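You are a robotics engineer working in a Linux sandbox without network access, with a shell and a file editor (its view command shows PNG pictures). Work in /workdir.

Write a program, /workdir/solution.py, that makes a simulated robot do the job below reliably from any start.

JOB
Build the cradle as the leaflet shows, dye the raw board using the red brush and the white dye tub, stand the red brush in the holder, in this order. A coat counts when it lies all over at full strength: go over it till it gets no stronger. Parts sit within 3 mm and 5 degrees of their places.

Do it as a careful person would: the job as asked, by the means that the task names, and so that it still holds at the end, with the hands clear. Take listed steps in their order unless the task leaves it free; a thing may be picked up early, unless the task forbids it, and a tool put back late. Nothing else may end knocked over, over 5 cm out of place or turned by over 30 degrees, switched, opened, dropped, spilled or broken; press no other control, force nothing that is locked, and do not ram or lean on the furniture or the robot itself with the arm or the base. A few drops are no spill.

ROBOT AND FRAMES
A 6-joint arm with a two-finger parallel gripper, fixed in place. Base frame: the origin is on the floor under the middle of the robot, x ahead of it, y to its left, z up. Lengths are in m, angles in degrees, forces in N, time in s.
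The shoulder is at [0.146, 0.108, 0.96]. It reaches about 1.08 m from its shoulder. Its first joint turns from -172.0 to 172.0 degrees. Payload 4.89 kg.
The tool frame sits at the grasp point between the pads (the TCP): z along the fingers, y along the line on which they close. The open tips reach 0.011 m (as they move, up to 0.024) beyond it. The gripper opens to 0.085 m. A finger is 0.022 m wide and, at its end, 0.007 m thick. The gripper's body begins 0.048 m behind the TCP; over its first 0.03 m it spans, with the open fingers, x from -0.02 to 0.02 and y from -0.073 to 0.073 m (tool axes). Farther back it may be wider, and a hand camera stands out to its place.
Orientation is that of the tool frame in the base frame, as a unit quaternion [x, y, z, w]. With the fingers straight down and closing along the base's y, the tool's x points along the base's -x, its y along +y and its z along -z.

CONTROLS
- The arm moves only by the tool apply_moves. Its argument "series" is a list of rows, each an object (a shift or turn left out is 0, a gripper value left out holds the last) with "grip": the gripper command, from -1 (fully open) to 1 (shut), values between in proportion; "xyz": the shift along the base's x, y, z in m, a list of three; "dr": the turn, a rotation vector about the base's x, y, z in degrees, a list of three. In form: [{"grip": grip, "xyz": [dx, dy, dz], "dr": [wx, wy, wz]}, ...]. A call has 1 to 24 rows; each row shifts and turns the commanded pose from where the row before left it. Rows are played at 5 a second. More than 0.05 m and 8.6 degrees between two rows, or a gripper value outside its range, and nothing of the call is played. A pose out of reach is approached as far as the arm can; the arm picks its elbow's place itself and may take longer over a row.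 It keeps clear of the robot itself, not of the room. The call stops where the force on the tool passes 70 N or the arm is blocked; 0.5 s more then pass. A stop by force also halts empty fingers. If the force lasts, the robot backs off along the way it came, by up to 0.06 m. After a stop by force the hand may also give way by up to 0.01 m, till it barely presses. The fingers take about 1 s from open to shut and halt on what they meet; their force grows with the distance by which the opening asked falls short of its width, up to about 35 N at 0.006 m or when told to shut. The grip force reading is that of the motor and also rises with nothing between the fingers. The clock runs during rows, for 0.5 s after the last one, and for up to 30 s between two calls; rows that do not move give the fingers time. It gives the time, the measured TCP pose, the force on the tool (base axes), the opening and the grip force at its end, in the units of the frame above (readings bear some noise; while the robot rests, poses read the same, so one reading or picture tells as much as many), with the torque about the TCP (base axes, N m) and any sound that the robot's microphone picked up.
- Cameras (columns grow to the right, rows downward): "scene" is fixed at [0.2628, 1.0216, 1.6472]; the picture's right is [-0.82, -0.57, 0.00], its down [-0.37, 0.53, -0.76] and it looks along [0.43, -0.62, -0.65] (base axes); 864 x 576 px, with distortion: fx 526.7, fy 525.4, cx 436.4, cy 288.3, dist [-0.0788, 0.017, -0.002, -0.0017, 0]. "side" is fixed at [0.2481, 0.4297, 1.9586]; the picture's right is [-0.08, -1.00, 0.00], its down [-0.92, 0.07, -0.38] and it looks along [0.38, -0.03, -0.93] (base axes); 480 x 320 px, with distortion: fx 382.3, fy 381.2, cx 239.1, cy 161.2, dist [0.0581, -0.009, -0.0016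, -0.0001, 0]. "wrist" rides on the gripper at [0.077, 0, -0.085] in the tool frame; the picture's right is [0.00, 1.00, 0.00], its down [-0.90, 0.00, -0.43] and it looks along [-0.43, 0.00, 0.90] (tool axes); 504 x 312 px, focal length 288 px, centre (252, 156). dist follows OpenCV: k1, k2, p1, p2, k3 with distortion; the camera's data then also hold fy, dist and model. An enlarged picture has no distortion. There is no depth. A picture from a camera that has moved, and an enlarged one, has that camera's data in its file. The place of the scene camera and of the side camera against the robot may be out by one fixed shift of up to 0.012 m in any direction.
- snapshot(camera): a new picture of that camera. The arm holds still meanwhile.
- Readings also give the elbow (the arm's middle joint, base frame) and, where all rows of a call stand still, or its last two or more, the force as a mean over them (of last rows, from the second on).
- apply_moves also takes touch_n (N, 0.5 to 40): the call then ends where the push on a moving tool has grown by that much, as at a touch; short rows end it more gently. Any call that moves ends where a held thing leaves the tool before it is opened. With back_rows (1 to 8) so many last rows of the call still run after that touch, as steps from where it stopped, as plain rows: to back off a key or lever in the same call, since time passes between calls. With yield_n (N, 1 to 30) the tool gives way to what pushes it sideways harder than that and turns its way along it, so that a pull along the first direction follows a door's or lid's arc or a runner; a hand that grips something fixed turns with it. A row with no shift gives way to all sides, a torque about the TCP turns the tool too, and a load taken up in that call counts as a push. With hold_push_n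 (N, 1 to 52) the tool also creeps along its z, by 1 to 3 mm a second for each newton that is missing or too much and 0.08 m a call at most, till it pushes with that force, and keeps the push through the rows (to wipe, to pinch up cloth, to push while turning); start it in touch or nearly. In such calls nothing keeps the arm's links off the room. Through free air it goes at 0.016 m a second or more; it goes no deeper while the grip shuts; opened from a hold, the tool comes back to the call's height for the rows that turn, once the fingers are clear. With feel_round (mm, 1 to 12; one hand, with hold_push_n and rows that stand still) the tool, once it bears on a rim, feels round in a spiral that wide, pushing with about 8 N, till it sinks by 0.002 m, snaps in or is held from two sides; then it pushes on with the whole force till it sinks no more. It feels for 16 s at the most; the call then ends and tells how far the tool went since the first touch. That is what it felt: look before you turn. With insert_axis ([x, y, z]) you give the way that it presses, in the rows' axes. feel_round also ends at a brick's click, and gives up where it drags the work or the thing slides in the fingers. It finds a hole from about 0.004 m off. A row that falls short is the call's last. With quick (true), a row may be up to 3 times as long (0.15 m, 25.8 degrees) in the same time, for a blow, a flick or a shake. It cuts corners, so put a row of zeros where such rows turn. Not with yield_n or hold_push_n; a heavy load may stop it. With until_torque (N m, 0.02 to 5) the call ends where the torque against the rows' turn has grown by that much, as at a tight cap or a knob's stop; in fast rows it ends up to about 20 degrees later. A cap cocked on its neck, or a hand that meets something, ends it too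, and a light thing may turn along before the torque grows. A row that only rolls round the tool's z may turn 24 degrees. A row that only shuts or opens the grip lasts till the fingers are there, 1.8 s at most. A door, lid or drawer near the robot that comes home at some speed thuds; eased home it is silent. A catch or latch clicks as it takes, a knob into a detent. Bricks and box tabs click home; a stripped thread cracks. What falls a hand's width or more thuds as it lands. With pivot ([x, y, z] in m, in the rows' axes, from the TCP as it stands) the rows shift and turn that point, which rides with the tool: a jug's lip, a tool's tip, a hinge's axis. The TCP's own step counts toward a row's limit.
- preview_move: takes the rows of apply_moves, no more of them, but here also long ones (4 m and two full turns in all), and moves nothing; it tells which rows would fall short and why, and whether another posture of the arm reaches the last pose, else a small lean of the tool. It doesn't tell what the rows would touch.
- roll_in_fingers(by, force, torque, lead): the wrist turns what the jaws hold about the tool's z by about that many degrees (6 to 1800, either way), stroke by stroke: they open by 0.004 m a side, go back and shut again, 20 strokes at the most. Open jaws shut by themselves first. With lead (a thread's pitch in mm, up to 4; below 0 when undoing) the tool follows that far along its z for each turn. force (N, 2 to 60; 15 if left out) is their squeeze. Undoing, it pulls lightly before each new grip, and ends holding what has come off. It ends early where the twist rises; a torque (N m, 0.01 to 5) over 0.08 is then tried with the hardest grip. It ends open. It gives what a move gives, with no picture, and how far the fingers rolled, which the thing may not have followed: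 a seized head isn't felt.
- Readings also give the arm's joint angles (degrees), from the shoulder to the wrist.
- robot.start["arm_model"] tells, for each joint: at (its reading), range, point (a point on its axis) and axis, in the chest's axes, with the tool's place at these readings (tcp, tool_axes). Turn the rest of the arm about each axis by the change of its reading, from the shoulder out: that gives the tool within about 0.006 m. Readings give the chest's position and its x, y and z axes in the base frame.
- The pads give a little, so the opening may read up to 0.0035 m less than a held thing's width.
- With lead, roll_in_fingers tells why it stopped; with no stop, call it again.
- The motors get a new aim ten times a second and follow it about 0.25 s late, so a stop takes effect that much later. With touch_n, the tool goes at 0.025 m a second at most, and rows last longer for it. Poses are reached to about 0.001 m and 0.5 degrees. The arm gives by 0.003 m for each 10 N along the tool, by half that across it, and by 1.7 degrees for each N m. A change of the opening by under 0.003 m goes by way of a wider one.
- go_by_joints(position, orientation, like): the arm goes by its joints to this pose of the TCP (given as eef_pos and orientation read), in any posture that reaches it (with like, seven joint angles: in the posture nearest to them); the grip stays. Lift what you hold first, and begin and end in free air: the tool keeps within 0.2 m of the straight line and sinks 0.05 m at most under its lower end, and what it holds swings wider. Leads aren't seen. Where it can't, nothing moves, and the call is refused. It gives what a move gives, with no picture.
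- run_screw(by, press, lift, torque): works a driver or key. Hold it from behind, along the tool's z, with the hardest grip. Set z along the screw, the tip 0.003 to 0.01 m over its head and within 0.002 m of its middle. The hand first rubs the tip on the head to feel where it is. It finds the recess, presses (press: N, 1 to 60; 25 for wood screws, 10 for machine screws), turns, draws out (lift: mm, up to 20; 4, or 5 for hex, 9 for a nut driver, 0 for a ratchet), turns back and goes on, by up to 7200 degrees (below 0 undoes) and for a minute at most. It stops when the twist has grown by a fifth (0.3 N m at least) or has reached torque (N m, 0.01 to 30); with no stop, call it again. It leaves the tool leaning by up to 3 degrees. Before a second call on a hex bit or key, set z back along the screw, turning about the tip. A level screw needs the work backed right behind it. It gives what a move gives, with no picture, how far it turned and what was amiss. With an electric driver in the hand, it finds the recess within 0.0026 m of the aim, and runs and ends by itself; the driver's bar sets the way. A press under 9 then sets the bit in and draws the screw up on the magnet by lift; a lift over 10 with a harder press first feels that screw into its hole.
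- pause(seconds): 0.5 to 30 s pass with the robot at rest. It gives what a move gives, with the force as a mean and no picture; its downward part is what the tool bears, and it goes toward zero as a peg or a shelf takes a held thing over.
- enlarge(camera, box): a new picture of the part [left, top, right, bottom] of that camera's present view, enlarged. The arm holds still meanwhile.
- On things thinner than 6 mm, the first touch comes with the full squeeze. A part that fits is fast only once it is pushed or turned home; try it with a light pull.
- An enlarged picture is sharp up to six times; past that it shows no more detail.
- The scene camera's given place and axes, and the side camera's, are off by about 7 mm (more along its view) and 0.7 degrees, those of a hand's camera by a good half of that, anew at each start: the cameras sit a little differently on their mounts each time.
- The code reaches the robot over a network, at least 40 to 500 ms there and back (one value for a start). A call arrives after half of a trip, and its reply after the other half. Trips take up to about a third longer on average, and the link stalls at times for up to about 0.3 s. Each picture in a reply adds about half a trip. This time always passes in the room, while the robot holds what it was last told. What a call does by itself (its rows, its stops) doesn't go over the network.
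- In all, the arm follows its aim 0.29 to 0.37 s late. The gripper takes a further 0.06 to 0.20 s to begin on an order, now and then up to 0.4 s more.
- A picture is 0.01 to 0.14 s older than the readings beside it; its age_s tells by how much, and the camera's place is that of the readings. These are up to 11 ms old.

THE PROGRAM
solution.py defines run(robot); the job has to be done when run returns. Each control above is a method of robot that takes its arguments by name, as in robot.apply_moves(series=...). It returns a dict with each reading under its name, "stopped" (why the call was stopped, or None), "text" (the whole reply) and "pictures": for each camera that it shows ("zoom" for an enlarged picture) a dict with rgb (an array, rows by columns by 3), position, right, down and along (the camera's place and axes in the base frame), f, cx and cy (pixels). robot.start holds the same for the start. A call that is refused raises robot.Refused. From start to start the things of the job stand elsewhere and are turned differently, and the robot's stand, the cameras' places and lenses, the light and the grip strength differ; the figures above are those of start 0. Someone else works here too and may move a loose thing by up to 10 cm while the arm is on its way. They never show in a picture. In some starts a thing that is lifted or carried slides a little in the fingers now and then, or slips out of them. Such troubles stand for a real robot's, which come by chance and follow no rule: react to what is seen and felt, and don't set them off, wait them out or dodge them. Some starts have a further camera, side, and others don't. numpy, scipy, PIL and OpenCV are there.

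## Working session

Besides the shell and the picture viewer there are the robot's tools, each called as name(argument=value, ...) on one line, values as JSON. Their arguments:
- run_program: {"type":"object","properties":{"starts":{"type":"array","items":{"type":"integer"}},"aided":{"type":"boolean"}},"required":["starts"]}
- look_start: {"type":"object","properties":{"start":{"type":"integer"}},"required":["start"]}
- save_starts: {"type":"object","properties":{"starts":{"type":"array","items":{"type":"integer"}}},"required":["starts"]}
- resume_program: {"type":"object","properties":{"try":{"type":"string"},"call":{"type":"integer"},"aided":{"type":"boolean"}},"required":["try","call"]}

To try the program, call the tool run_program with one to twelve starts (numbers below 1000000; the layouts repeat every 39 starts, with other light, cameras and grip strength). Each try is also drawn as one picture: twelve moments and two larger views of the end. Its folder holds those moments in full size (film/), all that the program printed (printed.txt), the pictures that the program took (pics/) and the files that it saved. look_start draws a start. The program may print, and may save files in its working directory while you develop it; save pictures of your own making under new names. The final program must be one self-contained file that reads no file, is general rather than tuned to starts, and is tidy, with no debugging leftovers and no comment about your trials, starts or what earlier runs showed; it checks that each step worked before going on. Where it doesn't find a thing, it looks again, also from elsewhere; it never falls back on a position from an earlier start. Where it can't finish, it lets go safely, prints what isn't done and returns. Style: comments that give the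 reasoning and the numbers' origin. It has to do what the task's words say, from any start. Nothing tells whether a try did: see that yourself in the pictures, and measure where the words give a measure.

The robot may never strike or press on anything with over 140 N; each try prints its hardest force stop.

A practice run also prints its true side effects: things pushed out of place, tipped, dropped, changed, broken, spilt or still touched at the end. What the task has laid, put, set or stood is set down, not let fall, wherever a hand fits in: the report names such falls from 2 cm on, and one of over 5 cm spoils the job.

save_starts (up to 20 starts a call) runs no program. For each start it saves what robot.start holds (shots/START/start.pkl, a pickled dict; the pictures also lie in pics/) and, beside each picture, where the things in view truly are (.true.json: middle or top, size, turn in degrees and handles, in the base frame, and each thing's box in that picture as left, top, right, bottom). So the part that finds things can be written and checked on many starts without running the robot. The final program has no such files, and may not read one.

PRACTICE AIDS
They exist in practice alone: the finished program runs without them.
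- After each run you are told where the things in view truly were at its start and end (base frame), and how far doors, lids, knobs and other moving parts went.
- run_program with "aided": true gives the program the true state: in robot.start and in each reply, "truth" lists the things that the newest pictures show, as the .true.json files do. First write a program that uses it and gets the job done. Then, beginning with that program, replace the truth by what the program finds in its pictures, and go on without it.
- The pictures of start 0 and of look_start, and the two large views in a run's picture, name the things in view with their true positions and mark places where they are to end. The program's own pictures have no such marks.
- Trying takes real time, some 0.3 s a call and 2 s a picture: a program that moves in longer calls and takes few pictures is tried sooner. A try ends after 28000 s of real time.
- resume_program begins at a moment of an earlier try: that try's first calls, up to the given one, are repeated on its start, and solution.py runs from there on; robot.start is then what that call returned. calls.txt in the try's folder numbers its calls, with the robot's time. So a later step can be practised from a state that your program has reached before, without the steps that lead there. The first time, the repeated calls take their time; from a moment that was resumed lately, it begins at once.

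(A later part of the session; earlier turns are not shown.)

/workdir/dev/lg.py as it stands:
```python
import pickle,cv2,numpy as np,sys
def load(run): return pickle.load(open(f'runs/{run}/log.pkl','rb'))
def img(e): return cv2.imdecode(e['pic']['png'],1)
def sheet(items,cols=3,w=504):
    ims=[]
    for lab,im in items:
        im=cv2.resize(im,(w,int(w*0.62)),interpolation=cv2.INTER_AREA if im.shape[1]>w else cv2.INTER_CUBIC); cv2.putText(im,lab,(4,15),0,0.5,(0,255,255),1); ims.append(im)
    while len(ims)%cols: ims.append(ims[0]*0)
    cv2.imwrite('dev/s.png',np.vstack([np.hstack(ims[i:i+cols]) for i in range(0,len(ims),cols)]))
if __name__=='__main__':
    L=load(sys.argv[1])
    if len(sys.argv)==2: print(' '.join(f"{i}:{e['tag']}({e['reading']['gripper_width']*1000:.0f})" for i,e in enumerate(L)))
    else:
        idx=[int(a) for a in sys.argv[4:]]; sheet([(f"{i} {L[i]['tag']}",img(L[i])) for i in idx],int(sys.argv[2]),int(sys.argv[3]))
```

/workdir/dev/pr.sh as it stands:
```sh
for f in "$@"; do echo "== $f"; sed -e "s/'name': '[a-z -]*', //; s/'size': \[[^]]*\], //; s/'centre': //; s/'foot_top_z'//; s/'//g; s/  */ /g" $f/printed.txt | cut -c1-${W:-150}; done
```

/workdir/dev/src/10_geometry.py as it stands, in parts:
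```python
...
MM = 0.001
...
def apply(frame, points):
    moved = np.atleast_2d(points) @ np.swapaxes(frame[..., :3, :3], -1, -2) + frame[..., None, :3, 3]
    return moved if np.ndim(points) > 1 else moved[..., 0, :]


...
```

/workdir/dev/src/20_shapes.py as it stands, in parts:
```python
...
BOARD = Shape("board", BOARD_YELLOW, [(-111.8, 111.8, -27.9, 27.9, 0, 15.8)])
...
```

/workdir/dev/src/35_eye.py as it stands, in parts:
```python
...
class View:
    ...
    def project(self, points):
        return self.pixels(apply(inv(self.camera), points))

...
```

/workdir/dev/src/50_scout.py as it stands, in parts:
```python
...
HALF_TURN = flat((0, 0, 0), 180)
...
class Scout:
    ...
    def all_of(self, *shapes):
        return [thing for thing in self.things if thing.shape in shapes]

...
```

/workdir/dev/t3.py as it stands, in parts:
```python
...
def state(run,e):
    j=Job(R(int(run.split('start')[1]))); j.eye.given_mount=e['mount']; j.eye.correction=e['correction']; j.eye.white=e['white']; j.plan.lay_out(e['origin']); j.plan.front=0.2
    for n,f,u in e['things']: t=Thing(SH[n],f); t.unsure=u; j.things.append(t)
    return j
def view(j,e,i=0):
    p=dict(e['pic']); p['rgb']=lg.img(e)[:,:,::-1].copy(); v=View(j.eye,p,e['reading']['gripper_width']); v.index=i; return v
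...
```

run_program(starts=[1,4,5,6,7,8,12], aided=true)

```text
start 1: the program ran to its end; ended at 768 s after 398 calls; force stops 0; side effects: none; picture: runs/021_start1/film.png
truly, at the start (base frame, m): notched bearer middle [0.602, 0.503, 0.812], turned -93.0 degrees; short nail bar middle [0.603, -0.07, 0.818], turned 1.0 degrees; notched bearer middle [0.659, 0.484, 0.812], turned -88.0 degrees; short nail bar middle [0.672, -0.036, 0.818], turned 7.0 degrees; raw board middle [0.61, 0.189, 0.808], turned -90.0 degrees; red brush middle [0.778, -0.115, 0.886], turned -90.0 degrees; white dye tub middle [0.777, -0.025, 0.828], turned -75.0 degrees; holder top [0.778, -0.115, 0.804], turned -90.0 degrees
truly, at the end (base frame, m): notched bearer middle [0.797, 0.19, 0.821], turned -90.0 degrees; short nail bar middle [0.755, 0.286, 0.838], turned -90.0 degrees; notched bearer middle [0.713, 0.19, 0.821], turned -90.0 degrees; short nail bar middle [0.755, 0.095, 0.838], turned -90.0 degrees; raw board middle [0.755, 0.19, 0.864], turned -90.0 degrees; red brush middle [0.779, -0.115, 0.886], turned -90.0 degrees; white dye tub middle [0.777, -0.025, 0.828], turned -75.0 degrees; holder top [0.778, -0.115, 0.804], turned -90.0 degrees
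 white dye tub err [ 0.8  0.7 -0.4]
   hold #49 q0.96 moved [-0.2  0.   0.2] [ 0.  -0.  -0.2] red brush err [ 1.2  0.6 -1.2] tilt 0/1
   paint F [-0.2, 0.3, 1.5, 1.5, 3.4, 2.2, 1.2, 2.8, 2.3, 1.7, 3.0, 3.1, 0.9, 2.5, 3.7, -0.6]
   hold #50 q0.93 moved [0.  0.1 0.1] [ 0.   0.  -0.2] red brush err [ 1.8  0.2 -0.6] tilt 0/1
   sight #50/1 q0.90 board err [ 1.7  0.3 -0.1] yaw 0.2
   coat #50 [42, 45, 46, 44, 44, 43, 41, 41, 46, 50, 52, 51, 50, 48, 46, 46]
   hold #51 q0.95 moved [-0.  -0.1 -0.1] [-0.  -0.1  0. ] red brush err [ 1.3  0.5 -1.5] tilt 0/1
   pressed left -0.7 off [-0.2 -0. ] F [1.2 0.7 6.5]
   sight #54/3 q0.72 red brush err [-0.   1.4 -1.4]
   sight #56/2 q0.91 board err [ 1.   0.6 -0.1] yaw 0.3
Done: cradle built, board dyed, brush in its holder.
cpu 62 clock 768.2 pictures 57

start 4: the program ran to its end; ended at 1432 s after 481 calls; force stops 0; side effects: none; picture: runs/021_start4/film.png
truly, at the start (base frame, m): notched bearer middle [0.761, 0.546, 0.812], turned -93.0 degrees; short nail bar middle [0.78, -0.042, 0.818], turned -54.0 degrees; notched bearer middle [0.827, 0.491, 0.812], turned -90.0 degrees; short nail bar middle [0.897, -0.022, 0.818], turned -169.0 degrees; raw board middle [0.78, 0.221, 0.808], turned -80.0 degrees; red brush middle [0.928, -0.115, 0.886], turned -90.0 degrees; white dye tub middle [0.902, -0.235, 0.828], turned -78.0 degrees; holder top [0.928, -0.115, 0.804], turned -90.0 degrees
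truly, at the end (base frame, m): notched bearer middle [0.947, 0.19, 0.821], turned 90.0 degrees; short nail bar middle [0.905, 0.285, 0.838], turned -90.0 degrees; notched bearer middle [0.863, 0.19, 0.821], turned -90.0 degrees; short nail bar middle [0.915, 0.03, 0.818], turned -91.0 degrees; raw board middle [0.78, 0.221, 0.808], turned -80.0 degrees; red brush middle [0.928, -0.115, 0.886], turned -90.0 degrees; white dye tub middle [0.902, -0.235, 0.828], turned -78.0 degrees; holder top [0.928, -0.115, 0.804], turned -90.0 degrees
he nail bar
find_again nail bar [0.916 0.03  0.799] # 107
   found q0.88 [0.916 0.03  0.799] nail bar err [ 1.5 -0.2 -0.5] yaw 0.2
Setback: found no way to take the nail bar
find_again nail bar [0.916 0.03  0.799] # 110
   found q0.88 [0.916 0.03  0.799] nail bar err [ 1.4 -0.2 -0.5] yaw 0.2
Setback: found no way to take the nail bar
find_again nail bar [0.916 0.03  0.799] # 113
   found q0.87 [0.917 0.03  0.799] nail bar err [ 1.5 -0.2 -0.5] yaw 0.2
Setback: found no way to take the nail bar
find_again nail bar [0.917 0.03  0.799] # 116
   found q0.88 [0.916 0.03  0.799] nail bar err [ 1.5 -0.2 -0.5] yaw 0.2
Setback: found no way to take the nail bar
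Not done: the cradle is not complete; the coat is not at full strength; the nail bar was lost from sight
cpu 546 clock 1432.2 pictures 119

start 5: the program ran to its end; ended at 1603 s after 718 calls; force stops 0; side effects: none; picture: runs/021_start5/film.png
truly, at the start (base frame, m): notched bearer middle [0.699, 0.462, 0.812], turned -95.0 degrees; short nail bar middle [0.731, -0.079, 0.818], turned 178.0 degrees; notched bearer middle [0.759, 0.496, 0.812], turned 94.0 degrees; short nail bar middle [0.812, -0.266, 0.818], turned 70.0 degrees; raw board middle [0.723, 0.136, 0.808], turned -97.0 degrees; red brush middle [0.878, -0.165, 0.886], turned -90.0 degrees; white dye tub middle [0.866, -0.069, 0.828], turned 91.0 degrees; holder top [0.878, -0.165, 0.804], turned -90.0 degrees
truly, at the end (base frame, m): notched bearer middle [0.897, 0.14, 0.821], turned -90.0 degrees; short nail bar middle [0.736, 0.363, 0.818], turned 0.0 degrees; notched bearer middle [0.813, 0.14, 0.821], turned 90.0 degrees; short nail bar middle [0.812, -0.266, 0.818], turned 70.0 degrees; raw board middle [0.723, 0.136, 0.808], turned -97.0 degrees; red brush middle [0.878, -0.165, 0.886], turned -90.0 degrees; white dye tub middle [0.866, -0.069, 0.828], turned 91.0 degrees; nail cradle leaflet middle [0.866, 0.495, 0.947], turned -90.0 degrees; paper-wrapped board middle [1.152, 0.362, 0.815], turned -90.0 degrees
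ail bar err [-2.6 -0.1  2.1] yaw -0.7
Setback: the nail bar has slid too far in the fingers
   pressed left 7.6 off [-0.4  0.5] F [0.5 0.2 4.5]
Traceback (most recent call last):
  File "solution.py", line 1559, in run
    try: _run(robot)
         ~~~~^^^^^^^
  File "solution.py", line 1497, in run
    undone = job.work()
  File "solution.py", line 1467, in work
    if self.step():
       ~~~~~~~~~^^
  File "solution.py", line 1532, in wrapped
    b=before(self,*a,**k) if before else None; r=f(self,*a,**k)
      ~~~~~~^^^^^^^^^^^^^
  File "solution.py", line 1543, in _limit
    if s.arm.reading['clock']>LIMIT[0]: raise RuntimeError('dev time limit')
                                        ^^^^^^^^^^^^^^^^^^^^^^^^^^^^^^^^^^^^
RuntimeError: dev time limit

cpu 234 clock 1602.9 pictures 98

start 6: the program ran to its end; ended at 1641 s after 953 calls; force stops 0; side effects: none; picture: runs/021_start6/film.png
truly, at the start (base frame, m): notched bearer middle [0.602, 0.459, 0.812], turned -88.0 degrees; short nail bar middle [0.766, -0.074, 0.818], turned -7.0 degrees; notched bearer middle [0.657, 0.448, 0.812], turned -91.0 degrees; short nail bar middle [0.627, -0.128, 0.818], turned 78.0 degrees; raw board middle [0.612, 0.165, 0.808], turned 84.0 degrees; red brush middle [0.778, -0.165, 0.886], turned -90.0 degrees; white dye tub middle [0.789, -0.271, 0.828], turned 77.0 degrees; holder top [0.778, -0.165, 0.804], turned -90.0 degrees
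truly, at the end (base frame, m): notched bearer middle [0.797, 0.14, 0.821], turned -90.0 degrees; short nail bar middle [0.755, 0.045, 0.838], turned -90.0 degrees; notched bearer middle [0.713, 0.14, 0.821], turned -90.0 degrees; short nail bar middle [0.756, 0.235, 0.838], turned -90.0 degrees; raw board middle [0.755, 0.139, 0.864], turned 90.0 degrees; red brush middle [0.73, -0.119, 0.813], turned 135.0 degrees; white dye tub middle [0.789, -0.271, 0.828], turned 77.0 degrees; holder top [0.778, -0.165, 0.804], turned -90.0 degrees; dyed maple slat middle [0.91, -0.245, 0.828], turned -90.0 degrees
t 5.5 off [ 0.1 -0.8] F [-1.5 -0.3 14.1]
Setback: the red brush would not go into its place
   pressed left 3.8 off [0.4 0.2] F [-0.7  0.7  6.5]
Traceback (most recent call last):
  File "solution.py", line 1559, in run
    try: _run(robot)
         ~~~~^^^^^^^
  File "solution.py", line 1497, in run
    undone = job.work()
  File "solution.py", line 1467, in work
    if self.step():
       ~~~~~~~~~^^
  File "solution.py", line 1532, in wrapped
    b=before(self,*a,**k) if before else None; r=f(self,*a,**k)
      ~~~~~~^^^^^^^^^^^^^
  File "solution.py", line 1543, in _limit
    if s.arm.reading['clock']>LIMIT[0]: raise RuntimeError('dev time limit')
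                                        ^^^^^^^^^^^^^^^^^^^^^^^^^^^^^^^^^^^^
RuntimeError: dev time limit

cpu 87 clock 1640.7 pictures 72

start 7: the program ran to its end; ended at 1593 s after 727 calls; force stops 0; side effects: np brush is still touched; picture: runs/021_start7/film.png
truly, at the start (base frame, m): notched bearer middle [0.736, 0.455, 0.812], turned -92.0 degrees; short nail bar middle [0.749, -0.088, 0.818], turned 4.0 degrees; notched bearer middle [0.813, 0.525, 0.812], turned -90.0 degrees; short nail bar middle [0.826, -0.123, 0.818], turned 157.0 degrees; raw board middle [0.77, 0.171, 0.808], turned -86.0 degrees; red brush middle [0.928, -0.115, 0.886], turned -90.0 degrees; white dye tub middle [0.945, -0.025, 0.828], turned -80.0 degrees; holder top [0.928, -0.115, 0.804], turned -90.0 degrees
truly, at the end (base frame, m): notched bearer middle [0.863, 0.19, 0.821], turned -90.0 degrees; short nail bar middle [0.905, 0.286, 0.838], turned -90.0 degrees; notched bearer middle [0.947, 0.19, 0.821], turned -90.0 degrees; short nail bar middle [0.905, 0.095, 0.838], turned -90.0 degrees; raw board middle [0.906, 0.19, 0.864], turned -90.0 degrees; red brush middle [0.875, 0.19, 0.975], turned -90.0 degrees; white dye tub middle [0.945, -0.025, 0.828], turned -80.0 degrees; holder top [0.928, -0.115, 0.804], turned -90.0 degrees; nail cradle leaflet middle [0.931, 0.55, 0.947], turned -90.0 degrees; small pigeonhole drawer middle [1.24, 0.198, 0.857], turned -1.0 degrees; paper-wrapped board middle [1.202, 0.412, 0.815], turned -90.0 degrees; small framed panel middle [1.28, 0.325, 0.892], turned -94.0 degrees
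 ] tilt 0/1
   sight #85/1 q0.87 board err [-0.5  1.2  0.3] yaw 0.0
   coat #85 [45, 46, 48, 45, 47, 44, 41, 43, 49, 27, 52, 50, 50, 49, 48, 47]
Traceback (most recent call last):
  File "solution.py", line 1559, in run
    try: _run(robot)
         ~~~~^^^^^^^
  File "solution.py", line 1497, in run
    undone = job.work()
  File "solution.py", line 1467, in work
    if self.step():
       ~~~~~~~~~^^
  File "solution.py", line 1532, in wrapped
    b=before(self,*a,**k) if before else None; r=f(self,*a,**k)
      ~~~~~~^^^^^^^^^^^^^
  File "solution.py", line 1543, in _limit
    if s.arm.reading['clock']>LIMIT[0]: raise RuntimeError('dev time limit')
                                        ^^^^^^^^^^^^^^^^^^^^^^^^^^^^^^^^^^^^
RuntimeError: dev time limit

cpu 97 clock 1592.4 pictures 86

start 8: the program ran to its end; ended at 948 s after 471 calls; force stops 0; side effects: none; picture: runs/021_start8/film.png
truly, at the start (base frame, m): notched bearer middle [0.647, 0.383, 0.812], turned -92.0 degrees; short nail bar middle [0.694, -0.258, 0.818], turned 6.0 degrees; notched bearer middle [0.709, 0.481, 0.812], turned -95.0 degrees; short nail bar middle [0.682, -0.099, 0.818], turned 17.0 degrees; raw board middle [0.67, 0.124, 0.808], turned 93.0 degrees; red brush middle [0.828, -0.165, 0.886], turned -90.0 degrees; white dye tub middle [0.835, -0.065, 0.828], turned 82.0 degrees; holder top [0.828, -0.165, 0.804], turned -90.0 degrees
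truly, at the end (base frame, m): notched bearer middle [0.763, 0.14, 0.821], turned -90.0 degrees; short nail bar middle [0.805, 0.235, 0.838], turned -90.0 degrees; notched bearer middle [0.847, 0.139, 0.821], turned -90.0 degrees; short nail bar middle [0.805, 0.044, 0.838], turned -90.0 degrees; raw board middle [0.805, 0.141, 0.864], turned 90.0 degrees; red brush middle [0.827, -0.164, 0.886], turned -90.0 degrees; white dye tub middle [0.835, -0.065, 0.828], turned 82.0 degrees; holder top [0.828, -0.165, 0.804], turned -90.0 degrees
0.89 white dye tub err [ 0.5  1.  -0.6]
   hold #61 q0.90 moved [-0.9  1.   0.2] [-0.   0.1 -0.9] red brush err [ 2.2  1.5 -2.1] tilt 1/1
   paint F [-0.7, 0.1, 2.2, 2.5, 4.4, 2.7, 2.8, 0.2, 3.4, 1.7, 3.8, 3.2, 2.9, 0.3, 2.8, -0.1]
   hold #62 q0.83 moved [-0.2 -0.1 -0.4] [ 0.  -0.   0.6] red brush err [ 1.8  0.8 -2.3]
   sight #62/1 q0.90 board err [ 0.9  1.5 -0.3] yaw -0.2
   coat #62 [47, 46, 49, 50, 48, 48, 48, 47, 46, 48, 51, 52, 48, 52, 51, 48]
   hold #63 q0.79 moved [0.4 0.  0. ] [ 0.  -0.1 -0. ] red brush err [ 2.2  0.6 -2. ] tilt 0/1
   pressed left -1.0 off [-0.4  0.2] F [ 0.9 -1.5  3. ]
   sight #66/3 q0.68 red brush err [ 0.9  1.1 -1.6]
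   sight #68/2 q0.92 board err [ 0.6  1.3 -0.3] yaw -0.2
Done: cradle built, board dyed, brush in its holder.
cpu 95 clock 947.5 pictures 69

start 12: the program ran to its end; ended at 754 s after 410 calls; force stops 0; side effects: none; picture: runs/021_start12/film.png
truly, at the start (base frame, m): notched bearer middle [0.754, 0.478, 0.812], turned -97.0 degrees; short nail bar middle [0.747, -0.188, 0.818], turned 10.0 degrees; notched bearer middle [0.815, 0.481, 0.812], turned -87.0 degrees; short nail bar middle [0.846, -0.145, 0.818], turned -142.0 degrees; raw board middle [0.78, 0.075, 0.808], turned -69.0 degrees; red brush middle [0.928, -0.115, 0.886], turned -90.0 degrees; white dye tub middle [0.768, 0.265, 0.828], turned 169.0 degrees; holder top [0.928, -0.115, 0.804], turned -90.0 degrees
truly, at the end (base frame, m): notched bearer middle [0.947, 0.19, 0.821], turned -90.0 degrees; short nail bar middle [0.906, 0.095, 0.838], turned -90.0 degrees; notched bearer middle [0.863, 0.19, 0.821], turned -90.0 degrees; short nail bar middle [0.905, 0.285, 0.838], turned -90.0 degrees; raw board middle [0.904, 0.189, 0.864], turned -90.0 degrees; red brush middle [0.928, -0.114, 0.886], turned -90.0 degrees; white dye tub middle [0.768, 0.265, 0.828], turned 169.0 degrees; holder top [0.928, -0.115, 0.804], turned -90.0 degrees
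 sight #48/1 q0.90 white dye tub err [1.3 0.3 0.5]
   hold #49 q0.89 moved [-1.6  0.7  0.1] [-0.  -0.  -0.7] red brush err [ 1.9  0.5 -0.6] tilt 0/1
   paint F [0.1, -0.1, 2.6, 3.2, 2.8, 3.0, 3.4, 2.5, 3.0, 2.2, 2.0, 0.4, 2.9, 0.8, 3.1, -0.6]
   hold #50 q0.89 moved [ 0.8 -0.3 -0.1] [-0. -0.  1.] red brush err [1.7 0.2 0.3]
   sight #50/1 q0.87 board err [1.4 0.2 0.8] yaw -0.0
   coat #50 [45, 47, 48, 46, 47, 45, 41, 44, 47, 51, 52, 51, 50, 50, 48, 47]
   hold #51 q0.85 moved [-0.6  0.4  0.3] [-0.   0.1 -0.5] red brush err [ 1.5 -0.1 -1. ] tilt 1/1
   pressed left -1.2 off [0.4 1.7] F [-0.7 -0.4  4.4]
   sight #54/3 q0.69 red brush err [ 1.8  0.  -0.9]
   sight #56/2 q0.89 board err [1.1 0.2 0.8] yaw -0.0
Done: cradle built, board dyed, brush in its holder.
cpu 63 clock 753.8 pictures 57
```

```bash
cd /workdir; W=130 dev/pr.sh runs/021_start4 | sed -n '12,200p' | grep -v "sight #.*err" | head -62; W=130 dev/pr.sh runs/021_start5 | sed -n '12,200p' | grep -v "sight #.*err" | head -50
```

```text
take bearer t=38.1 cost 1.0 roll 0 w 0.024 at [ 6. 0. 29.] z [ 0.02 0.42 -0.91]
 hold #10 q0.61 moved [ 0.1 1. -1.9] [ 0. -0.2 0.1] bearer err [ -3.4 -62.4 -2.5] yaw 0.0
 hold #11 q0.63 moved [-16.9 -0.4 2.5] [-0.2 28. -0.5] bearer err [ -0.2 -46. -29.3] yaw -0.4 tilt 28/28
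Setback: the bearer has slid too far in the fingers
 pressed left 7.0 off [ 0.2 -0.2] F [-0.7 -0.7 7.9]
find_again bearer [0.756 0.5 0.801] # 12
 found q0.73 [0.757 0.445 0.809] bearer err [ 0.3 -0.1 -0.4] yaw 0.5 tilt 4/4
take bearer t=152.5 cost 1.0 roll 0 w 0.024 at [ 6. 0. 29.] z [ 0. 0.36 -0.93]
 hold #17 q0.95 moved [-0.6 0.9 -1. ] [0. 0.2 0. ] bearer err [ 0.5 0.4 -1.2] yaw 0.4 tilt 4/4
 hold #18 q0.97 moved [ 0.1 -0.5 -0.7] [0. 0. 0.] bearer err [0.8 0.1 0. ] yaw 0.2 tilt 0/1
 pressed left 0.3 off [-0.8 -0.5] F [1.7 1.5 1.9]
take bearer t=231.6 cost 3.9 roll 5 w 0.024 at [ 4. 0. 34.] z [-0. 0.26 -0.97]
 hold #22 q0.83 moved [-0.1 1.3 -0.3] [-0. 0.8 0.2] bearer err [ 0.9 0.3 -1.1] yaw 0.5 tilt 5/4
 hold #23 q0.83 moved [ 1.1 -0.1 0. ] [-0. -0.3 -0. ] bearer err [ 1.4 -1.4 0.1] yaw -0.2 tilt 1/1
 pressed left 0.8 off [ 0.1 -1.1] F [ 2. -0.1 3.3]
take nail bar t=294.0 cost 3.0 roll 0 w 0.030 at [-21. 0. 28.] z [ 0.52 0.38 -0.77]
 hold #27 q0.98 moved [ 0.2 -0.5 0.5] [-0. -0.3 -0.1] nail bar err [ 0.9 -0. 0.2] yaw 0.1
 hold #28 q0.91 moved [-0.4 0.6 -3. ] [ 0. 1.1 -0. ] nail bar err [ 0.7 0.2 -0.8] yaw -0.1 tilt 1/3
 pressed left -0.2 off [0. 0.2] F [ 0.3 -1. 3.3]
take nail bar t=373.2 cost 0.7 roll 0 w 0.030 at [-0. 0. 26.] z [ 0. -0. -1.]
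Setback: it slipped out of the fingers
find_again nail bar [ 0.898 -0.022 0.834] # 32
 found q0.83 [ 0.897 -0.023 0.799] nail bar err [ 1. -0.1 -0.5] yaw 0.4
take nail bar t=430.0 cost 0.7 roll 0 w 0.030 at [-0. 0. 26.] z [ 0. -0. -1.]
 hold #37 q0.88 moved [0.4 0.7 1. ] [ 0. -0.8 -0. ] nail bar err [ 0.5 -0.1 0.6] yaw -0.3
Setback: it slipped out of the fingers
find_again nail bar [0.899 0.005 0.863] # 38
 found q0.54 [ 0.898 -0.005 0.804] nail bar err [ 0.6 0.3 -0.2] yaw 0.2 tilt 5/4
take nail bar t=503.7 cost 0.7 roll 0 w 0.030 at [-0. 0. 26.] z [ 0.03 0.09 -1. ]
 hold #43 q0.95 moved [0.3 0.9 0.8] [ 0. -0.6 0.1] nail bar err [ 0.5 0.4 -0. ] yaw 0.2 tilt 5/5
Setback: it slipped out of the fingers
find_again nail bar [0.901 0.037 0.845] # 44
 found q0.88 [0.916 0.03 0.799] nail bar err [ 1.4 -0.2 -0.5] yaw 0.2
Setback: found no way to take the nail bar
find_again nail bar [0.916 0.03 0.799] # 47
 found q0.87 [0.916 0.03 0.799] nail bar err [ 1.4 -0.2 -0.5] yaw 0.1
Setback: found no way to take the nail bar
find_again nail bar [0.916 0.03 0.799] # 50
 found q0.88 [0.917 0.03 0.799] nail bar err [ 1.5 -0.2 -0.5] yaw 0.2
Setback: found no way to take the nail bar
find_again nail bar [0.917 0.03 0.799] # 53
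 found q0.88 [0.916 0.03 0.799] nail bar err [ 1.4 -0.3 -0.5] yaw 0.1
Setback: found no way to take the nail bar
find_again nail bar [0.916 0.03 0.799] # 56
 found q0.85 [0.917 0.03 0.799] nail bar err [ 1.6 -0.3 -0.5] yaw 0.2
Setback: found no way to take the nail bar
find_again nail bar [0.917 0.03 0.799] # 59
 found q0.86 [0.916 0.03 0.799] nail bar err [ 1.4 -0.3 -0.5] yaw 0.1
Setback: found no way to take the nail bar
find_again nail bar [0.916 0.03 0.799] # 62
 found q0.86 [0.917 0.03 0.799] nail bar err [ 1.5 -0.2 -0.5] yaw 0.2
Setback: found no way to take the nail bar
find_again nail bar [0.917 0.03 0.799] # 65
 found q0.88 [0.916 0.03 0.799] nail bar err [ 1.4 -0.3 -0.5] yaw 0.1
Setback: found no way to take the nail bar
find_again nail bar [0.916 0.03 0.799] # 68
 found q0.87 [0.916 0.03 0.799] nail bar err [ 1.5 -0.3 -0.5] yaw 0.2
Setback: found no way to take the nail bar
find_again nail bar [0.916 0.03 0.799] # 71
 found q0.87 [0.917 0.03 0.799] nail bar err [ 1.5 -0.3 -0.5] yaw 0.2
Setback: found no way to take the nail bar
find_again nail bar [0.917 0.03 0.799] # 74
take bearer t=40.7 cost 1.0 roll 0 w 0.024 at [ 6. 0. 29.] z [ 0.04 0.42 -0.91]
 hold #10 q0.69 moved [0.5 1. 0.6] [0. 0.9 0. ] bearer err [1.7 0.7 0.8] yaw 0.5
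 hold #11 q0.85 moved [ 0.4 0.3 -2.8] [ 0. 1. -0.] bearer err [ 1.5 -0.2 1.3] yaw -0.0 tilt 1/1
 pressed left 0.6 off [-0.5 -0.3] F [1.6 0.8 2.2]
take bearer t=145.0 cost 2.5 roll 0 w 0.024 at [-18. 0. 28.] z [ 0.01 -0.17 -0.98]
Setback: the bearer is not where it was
find_again bearer [0.761 0.496 0.8 ] # 15
 found q0.83 [0.739 0.446 0.8 ] bearer err [1.6 0. 0.3] yaw -0.5
take bearer t=186.1 cost 0.8 roll 0 w 0.024 at [ 6. 0. 29.] z [-0.04 0.42 -0.91]
 hold #20 q0.85 moved [0.5 1.2 0.3] [ 0. -0.1 -0. ] bearer err [ 1.3 -0.2 0.9] yaw 0.4
 hold #21 q0.83 moved [-0.1 0.2 0.1] [ 0.1 -0.1 -0. ] bearer err [ 1.3 -0.5 0.6] yaw -0.2
 pressed left 0.4 off [ 0.1 -0. ] F [-0.2 0.3 3.8]
take nail bar t=278.8 cost 6.2 roll 0 w 0.030 at [-73. 0. 28.] z [-0.02 -0.64 -0.77]
 hold #25 q0.91 moved [-0.6 0. 0.7] [ 0. -0.2 0. ] nail bar err [0.2 0.9 1. ] yaw -0.2
 hold #26 q0.97 moved [-0.3 -0. 0.2] [ 0. -0.1 -0. ] nail bar err [-1.4 0.1 1.8] yaw -0.2
 pressed left 5.6 off [0.1 0. ] F [-0.6 -1.5 12.4]
 hold #27 q0.98 moved [ 0.1 -0. 1.2] [-0. -0.4 -0. ] nail bar err [-1.5 0.1 1.5] yaw 0.2
 pressed left 6.6 off [0.5 0.3] F [-1.5 0.5 13.7]
 hold #28 q0.95 moved [-0.4 -0. -0.2] [ 0. -0.3 -0. ] nail bar err [-1.9 0.4 2. ] yaw 0.2
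 pressed left 5.7 off [-0. 0.4] F [ 0.6 1.5 12.3]
 hold #29 q0.98 moved [-0.1 -0. 0.2] [ 0. -0. -0.] nail bar err [-2.4 0. 1.4] yaw -0.1
 pressed left 6.3 off [ 0.2 -0.4] F [-0.7 -0.1 11.2]
 hold #30 q0.94 moved [-0.2 -0. 0.3] [ 0. 0.1 -0. ] nail bar err [-1.7 -0. 1.9] yaw 0.1
 pressed left 6.3 off [ 0.2 -0.1] F [ 0.8 -2.7 12.8]
 hold #31 q0.96 moved [-0.1 0. -0. ] [ 0. -0.2 -0. ] nail bar err [-1.8 -0.5 1.6] yaw -0.1 tilt 1/1
 pressed left 6.1 off [-0.8 -0.1] F [ 0.8 -0.6 13.8]
 hold #32 q0.96 moved [ 0.2 -0. 0.8] [ 0. -0.7 -0. ] nail bar err [-2.4 -0.6 1.6] yaw -0.1 tilt 1/1
Setback: the nail bar has slid too far in the fingers
 pressed left 7.4 off [-0.1 0.3] F [-2.9 1.6 6.1]
find_again nail bar [0.737 0.36 0.802] # 33
 found q0.87 [0.738 0.362 0.8 ] nail bar err [1.4 0.3 0.3] yaw 0.1
take nail bar t=514.3 cost 6.2 roll 0 w 0.030 at [-73. 0. 28.] z [-0. 0.64 -0.77]
 hold #38 q0.81 moved [-0.8 -0. 0.4] [-0. -0. -0.] nail bar err [ 0.3 -0.1 0.8] yaw -0.1 tilt 1/1
 hold #39 q0.89 moved [-1.7 0. -1.9] [ 0. 2.2 -0. ] nail bar err [-1.4 -0.4 3.7] yaw -0.2 tilt 2/4
 pressed left 5.9 off [ 0.2 -0.3] F [ 1.7 -1.8 12.9]
 hold #40 q0.92 moved [-0.7 -0. 0.4] [-0. -0.3 0. ] nail bar err [-2.1 0.2 1.5] yaw -0.0
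 pressed left 6.1 off [ 0.1 -0.3] F [-0.9 -0.3 13. ]
 hold #41 q0.97 moved [-0.4 0. 0.7] [ 0. -0.4 -0. ] nail bar err [-2.9 -0. 2.3] yaw -0.1
Setback: the nail bar has slid too far in the fingers
Setback: it slipped out of the fingers
find_again nail bar [0.766 0.332 0.848] # 42
 found q0.87 [0.749 0.356 0.8 ] nail bar err [1.4 0.5 0.3] yaw -0.2
take nail bar t=647.3 cost 6.1 roll 0 w 0.030 at [-73. 0. 28.] z [ 0.26 0.59 -0.77]
 hold #47 q0.88 moved [-0.9 -0. 0.1] [-0. 0.2 0. ] nail bar err [0.8 0.4 1.2] yaw -0.4
 hold #48 q0.89 moved [-0.6 0. 0.3] [ 0. 0.1 -0. ] nail bar err [-0.5 -0.4 1.7] yaw -0.8
 pressed left 5.8 off [ 0.4 -0.1] F [-0.7 -1.3 12.9]
 hold #49 q0.94 moved [-0.4 -0. 0.6] [-0. -0.6 0. ] nail bar err [-0.9 -0. 1.2] yaw -0.4 tilt 1/1
 pressed left 5.6 off [0.2 0.3] F [-1.1 0.5 12.9]
 hold #50 q0.95 moved [-0.4 -0. 0.4] [-0. -0.3 -0. ] nail bar err [-0.8 -0.1 1. ] yaw 0.3
Setback: the nail bar has slid too far in the fingers
```

```bash
cd /workdir; W=130 dev/pr.sh runs/021_start6 | sed -n '/take red brush/,$p' | grep -v "tub err" | head -52;  W=130 dev/pr.sh runs/021_start7 | grep -E "coat|Setback|NONE"; W=130 dev/pr.sh runs/021_start8 | grep -E -A2 "coat|Setback|NONE|find_"
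```

```text
take red brush t=526.9 cost 0.8 roll 0 w 0.012 at [ 57. -16. 6.] z [ 0.51 -0.02 -0.86]
 sight #42/1 q0.80 red brush err [ 0.6 -1.3 -1.3]
 sight #43/1 q0.82 red brush err [ 1.8 -1.4 -1.3]
 hold #44 q0.85 moved [ 1.5 -0.6 -1.9] [-0. -0.1 0.7] red brush err [ 1. -1.1 -0.5]
 hold #45 q0.90 moved [-0.4 0. 0.2] [0. 0.1 0.1] red brush err [ 0.9 -1.2 -0.1]
 sight #45/1 q0.90 board err [ 0.5 -1.8 0.2] yaw -0.2
 coat #45 [29, 29, 30, 30, 29, 28, 28, 28, 30, 29, 29, 29, 29, 29, 29, 29]
Setback: it slipped out of the fingers
find_again red brush [ 0.773 -0.175 0.974] # 46
 found q0.40 [ 0.764 -0.145 0.86 ] red brush err [-0.1 -1.2 -1.4] tilt 39/40
take red brush t=603.3 cost 0.4 roll 0 w 0.012 at [60. -1. 6.] z [ 0.17 0.64 -0.75]
 sight #49/1 q0.79 red brush err [ 0.1 -1.2 -1.4] tilt 39/40
 sight #50/1 q0.83 red brush err [-0.5 -1.2 -1.4] tilt 39/40
 hold #51 q0.47 moved [-34.2 2.3 7. ] [ 1.3 4.8 -4.2] red brush err [-2.2 -5.2 3.8] tilt 44/45
 hold #52 q0.80 moved [ 4. -1.1 -0.3] [-0. 0.6 0.7] red brush err [-3.2 -0. 10.5] tilt 1/1
 pressed left 10.2 off [-0.2 0.3] F [-0.2 1.2 16. ]
 hold #53 q0.84 moved [ 0.3 -0.9 -1.2] [ 0. -0.7 0.7] red brush err [-3. -0.1 10.3] tilt 1/1
 pressed left 10.5 off [ 1.2 -0.7] F [-1.3 0.6 13. ]
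 hold #54 q0.83 moved [-0. -1.5 -0.7] [ 0. -0.5 1.1] red brush err [-3.4 -0.6 10.4] tilt 1/2
 pressed left 10.4 off [-0.6 -1.4] F [-0.9 0.1 13.3]
 hold #55 q0.84 moved [-0.2 -1.9 -0.5] [ 0. -0.6 1.2] red brush err [-3.8 -0.2 10.5] tilt 1/2
 pressed left 9.7 off [0.3 0.8] F [-2.1 1.6 13.5]
 hold #56 q0.77 moved [ 0.6 -0.2 -1.7] [ 0.1 -1.1 0.3] red brush err [-3.7 -0.2 9.8] tilt 1/1
 pressed left 10.0 off [ 0.5 -0.4] F [-0.6 1.8 16.7]
 hold #57 q0.82 moved [-0.4 -1. -0.9] [ 0. -0.8 0.8] red brush err [-3.8 -0.1 9.8] tilt 1/1
 pressed left 9.8 off [0.6 0.6] F [-0.1 0.2 13.6]
 hold #58 q0.86 moved [ 0.2 -1.6 -0.3] [ 0. -0.4 1.1] red brush err [-3. -0. 9.4] tilt 1/2
 pressed left 9.5 off [ 2.1 -0.4] F [ 0. 0.7 12.6]
 hold #59 q0.86 moved [-0.1 -3.6 -1.2] [ 0. -0.7 2.3] red brush err [-3.5 -0.7 9.1] tilt 2/3
 pressed left 8.8 off [ 0.4 -0.4] F [-1.2 0. 12.6]
 hold #60 q0.88 moved [-0.1 -0.3 0.7] [-0. 0.2 0.4] red brush err [-3.6 -0.7 8.8] tilt 0/1
 pressed left 8.7 off [ 0.1 -0.8] F [ 1.4 0. 12.1]
 hold #61 q0.84 moved [ 0.4 -2.6 1. ] [-0.1 0.4 1.6] red brush err [-4.4 -0.8 9.4] tilt 1/2
 pressed left 8.9 off [0.5 0.1] F [-0.6 0.6 13.1]
Setback: the red brush would not go into its place
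 hold #62 q0.83 moved [ 0. -0.3 -1. ] [-0. -0.4 0.3] red brush err [-4.3 -0.7 8.9] tilt 0/1
 pressed left 8.8 off [-0.4 -0.2] F [-1.5 0.2 12.4]
 hold #63 q0.85 moved [-0.7 -1.2 -0. ] [-0. -0.1 0.8] red brush err [-4. -1.1 7.9] tilt 0/1
 pressed left 8.0 off [0.8 0.2] F [-2. 0. 14.]
 hold #64 q0.77 moved [-0.2 -1.3 -1.2] [-0. -0.3 1.4] red brush err [-3.7 -0.7 7.1] tilt 1/2
 pressed left 7.6 off [-0.9 -0.3] F [-1.9 -0.1 13.2]
 hold #65 q0.78 moved [-3.5 -0.7 0.1] [-0.1 -0.1 0.8] red brush err [-3.2 -0.7 8.2] tilt 1/2
 pressed left 7.7 off [-1.6 -0.6] F [-1. -0.1 14.5]
 hold #66 q0.88 moved [-0.1 0.9 0.1] [-0. -0. -0.5] red brush err [-3.6 -1. 8. ] tilt 0/1
 pressed left 7.7 off [0.5 0.1] F [ 0.1 -0.1 13.9]
 hold #67 q0.79 moved [-0.4 -0.7 -0.5] [-0.1 -0.1 0.8] red brush err [-3.1 -1.4 7. ] tilt 1/2
 pressed left 7.1 off [0.7 2. ] F [-2.3 0.4 12.3]
 hold #68 q0.78 moved [ 1.2 -1. -0.1] [-0. -0. 0.9] red brush err [-4. -0.6 8.5] tilt 1/2
 pressed left 8.4 off [0.7 0.2] F [-0.9 0. 12.2]
 hold #69 q0.80 moved [-1.6 -1.6 -0.1] [-0. -0.3 1.2] red brush err [-2.6 -0.7 6.2] tilt 1/2
 pressed left 6.4 off [ 0.9 -0.5] F [-0.9 0.7 12.3]
 hold #70 q0.81 moved [-0.7 -0.1 0.3] [-0.1 0.3 0.4] red brush err [-3.2 -0.4 5.8] tilt 1/1
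 sight #19/1 q0.43 nail bar NONE nail bar err [-2. 72.5 0. ] yaw -0.6
Setback: the nail bar is not where it was
 coat #55 [37, 38, 39, 38, 37, 36, 37, 37, 38, 38, 38, 40, 38, 38, 38, 38]
 coat #60 [45, 46, 48, 45, 47, 44, 41, 43, 48, 28, 53, 50, 50, 50, 48, 47]
 coat #65 [45, 46, 48, 45, 47, 44, 41, 44, 48, 27, 52, 50, 50, 50, 48, 47]
 coat #70 [45, 46, 48, 45, 46, 44, 41, 43, 48, 27, 52, 50, 49, 50, 48, 46]
 coat #75 [44, 46, 48, 45, 46, 44, 41, 43, 48, 27, 52, 50, 50, 49, 47, 47]
 coat #80 [45, 46, 48, 45, 47, 44, 41, 43, 48, 27, 52, 50, 50, 50, 48, 47]
 coat #85 [45, 46, 48, 45, 47, 44, 41, 43, 49, 27, 52, 50, 50, 49, 48, 47]
Setback: it slipped out of the fingers
find_again bearer [0.71 0.426 0.835] # 11
 found q0.88 [0.71 0.482 0.799] bearer err [ 0.3 0.6 -0.6] yaw -0.3
take bearer t=112.7 cost 0.6 roll 0 w 0.024 at [-4. 0. 29.] z [-0. -0.26 -0.97]
--
Setback: it slipped out of the fingers
find_again board [0.705 0.129 0.849] # 37
 found q0.92 [0.67 0.116 0.799] board err [ 0.9 0.8 -0.3] yaw -0.3
take board t=444.0 cost 1.9 roll 0 w 0.056 at [-42. 0. 22.] z [-0. 0. -1.]
--
 coat #52 [46, 47, 47, 47, 47, 47, 47, 49, 45, 45, 45, 47, 48, 48, 47, 46]
 hold #53 q0.80 moved [ 0.5 -0.4 0.3] [ 0. -0. 0.4] red brush err [ 1.5 0.7 -0.4]
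 sight #53/1 q0.88 white dye tub err [ 0.7 1. -0.6]
--
 coat #57 [46, 45, 48, 49, 47, 47, 46, 45, 46, 47, 50, 51, 47, 51, 49, 46]
 hold #58 q0.80 moved [-1.1 -1. 0.3] [0. 0. 1.] red brush err [ 1.3 1.5 -0.3] tilt 0/1
 sight #58/1 q0.87 white dye tub err [ 0.7 1.1 -0.6]
--
 coat #62 [47, 46, 49, 50, 48, 48, 48, 47, 46, 48, 51, 52, 48, 52, 51, 48]
 hold #63 q0.79 moved [0.4 0. 0. ] [ 0. -0.1 -0. ] red brush err [ 2.2 0.6 -2. ] tilt 0/1
 pressed left -1.0 off [-0.4 0.2] F [ 0.9 -1.5 3. ]
```

```bash
cd /workdir; W=130 dev/pr.sh runs/021_start4 | sed -n '12,16p'; W=130 dev/pr.sh runs/021_start5 | grep -A3 "t=145";  W=130 dev/pr.sh runs/021_start7 | grep -B3 "NONE"; python3 - <<'E'
import sys; sys.path.insert(0,'dev'); import lg
it=[]
for run,idx in (('021_start4',(8,9,10)),('021_start5',(25,26,27)),('021_start6',(50,51,52)),('021_start7',(55,60,19))):
    L=lg.load(run); it+=[(f'{run[4:]} {i} {L[i]["tag"]}',lg.img(L[i])) for i in idx]
lg.sheet(it,3,460)
E
```

```text
take bearer t=38.1 cost 1.0 roll 0 w 0.024 at [ 6. 0. 29.] z [ 0.02 0.42 -0.91]
 sight #8/1 q0.91 bearer err [ 1.1 0.4 -0.5] yaw -0.2
 sight #9/1 q0.66 bearer err [ -3.2 -62.7 -0.5] yaw -0.1
 hold #10 q0.61 moved [ 0.1 1. -1.9] [ 0. -0.2 0.1] bearer err [ -3.4 -62.4 -2.5] yaw 0.0
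 hold #11 q0.63 moved [-16.9 -0.4 2.5] [-0.2 28. -0.5] bearer err [ -0.2 -46. -29.3] yaw -0.4 tilt 28/28
take bearer t=145.0 cost 2.5 roll 0 w 0.024 at [-18. 0. 28.] z [ 0.01 -0.17 -0.98]
 sight #13/1 q0.91 bearer err [ 1.7 -0. 0.3] yaw 0.1
 sight #14/1 q0.44 bearer NONE bearer err [23.7 50. 0.3] yaw -1.9
Setback: the bearer is not where it was
 sight #17/1 q0.95 bearer err [0.2 1.1 0. ] yaw 0.1
take nail bar t=203.6 cost 3.4 roll 0 w 0.030 at [-20. 0. 28.] z [-0.04 0.57 -0.82]
 sight #18/1 q0.94 nail bar err [-0. 0.5 0. ] yaw -0.6
 sight #19/1 q0.43 nail bar NONE nail bar err [-2. 72.5 0. ] yaw -0.6
```

View /workdir/dev/s.png

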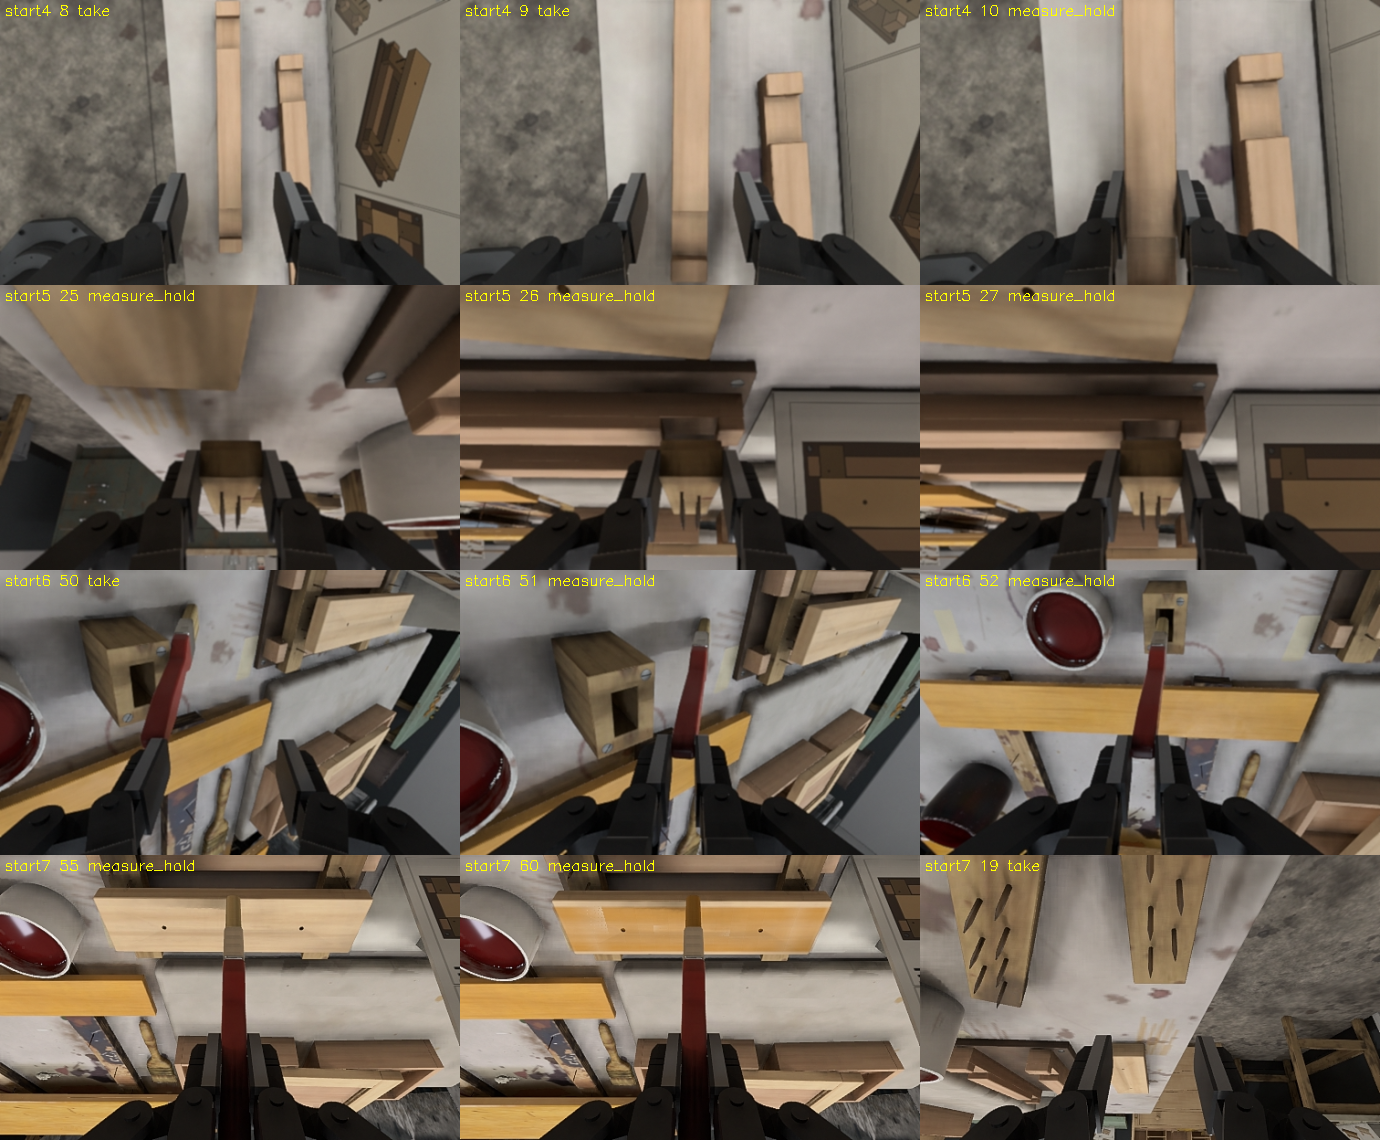

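```bash
cd /workdir; cat > dev/t5.py <<'E'
import sys; sys.path[:0]=['.','dev']
from t3 import *
ims=[]
for run,idx in eval(sys.argv[1]):
  L=lg.load(run)
  for i in idx:
    e=L[i]; j=state(run,e); v=view(j,e); b=j.all_of(BOARD)[0].frame
    if b[0,0]*j.plan.origin[0,0]+b[1,0]*j.plan.origin[1,0]<0: b=b@HALF_TURN
    X,Y=np.meshgrid(np.arange(-120,120,0.4)*MM,np.arange(-34,34,0.4)*MM); P=np.stack([X,Y,0*X+0.016],-1)
    px=v.project(apply(b,P.reshape(-1,3))).reshape(*X.shape,2).astype(np.float32)
    im=cv2.remap(lg.img(e),px,None,cv2.INTER_CUBIC); cv2.putText(im,f"{run[4:]} {i} {e['tag']}",(3,12),0,0.45,(0,255,255),1); ims.append(im)
while len(ims)%2: ims.append(0*ims[0])
cv2.imwrite('dev/s.png',np.vstack([np.hstack(ims[i:i+2]) for i in range(0,len(ims),2)]))
E
python3 -W ignore dev/t5.py "[('021_start7',(55,57,59,60,62,64,84,85)),('021_start12',(55,56))]"
```

```text
(no output)
```

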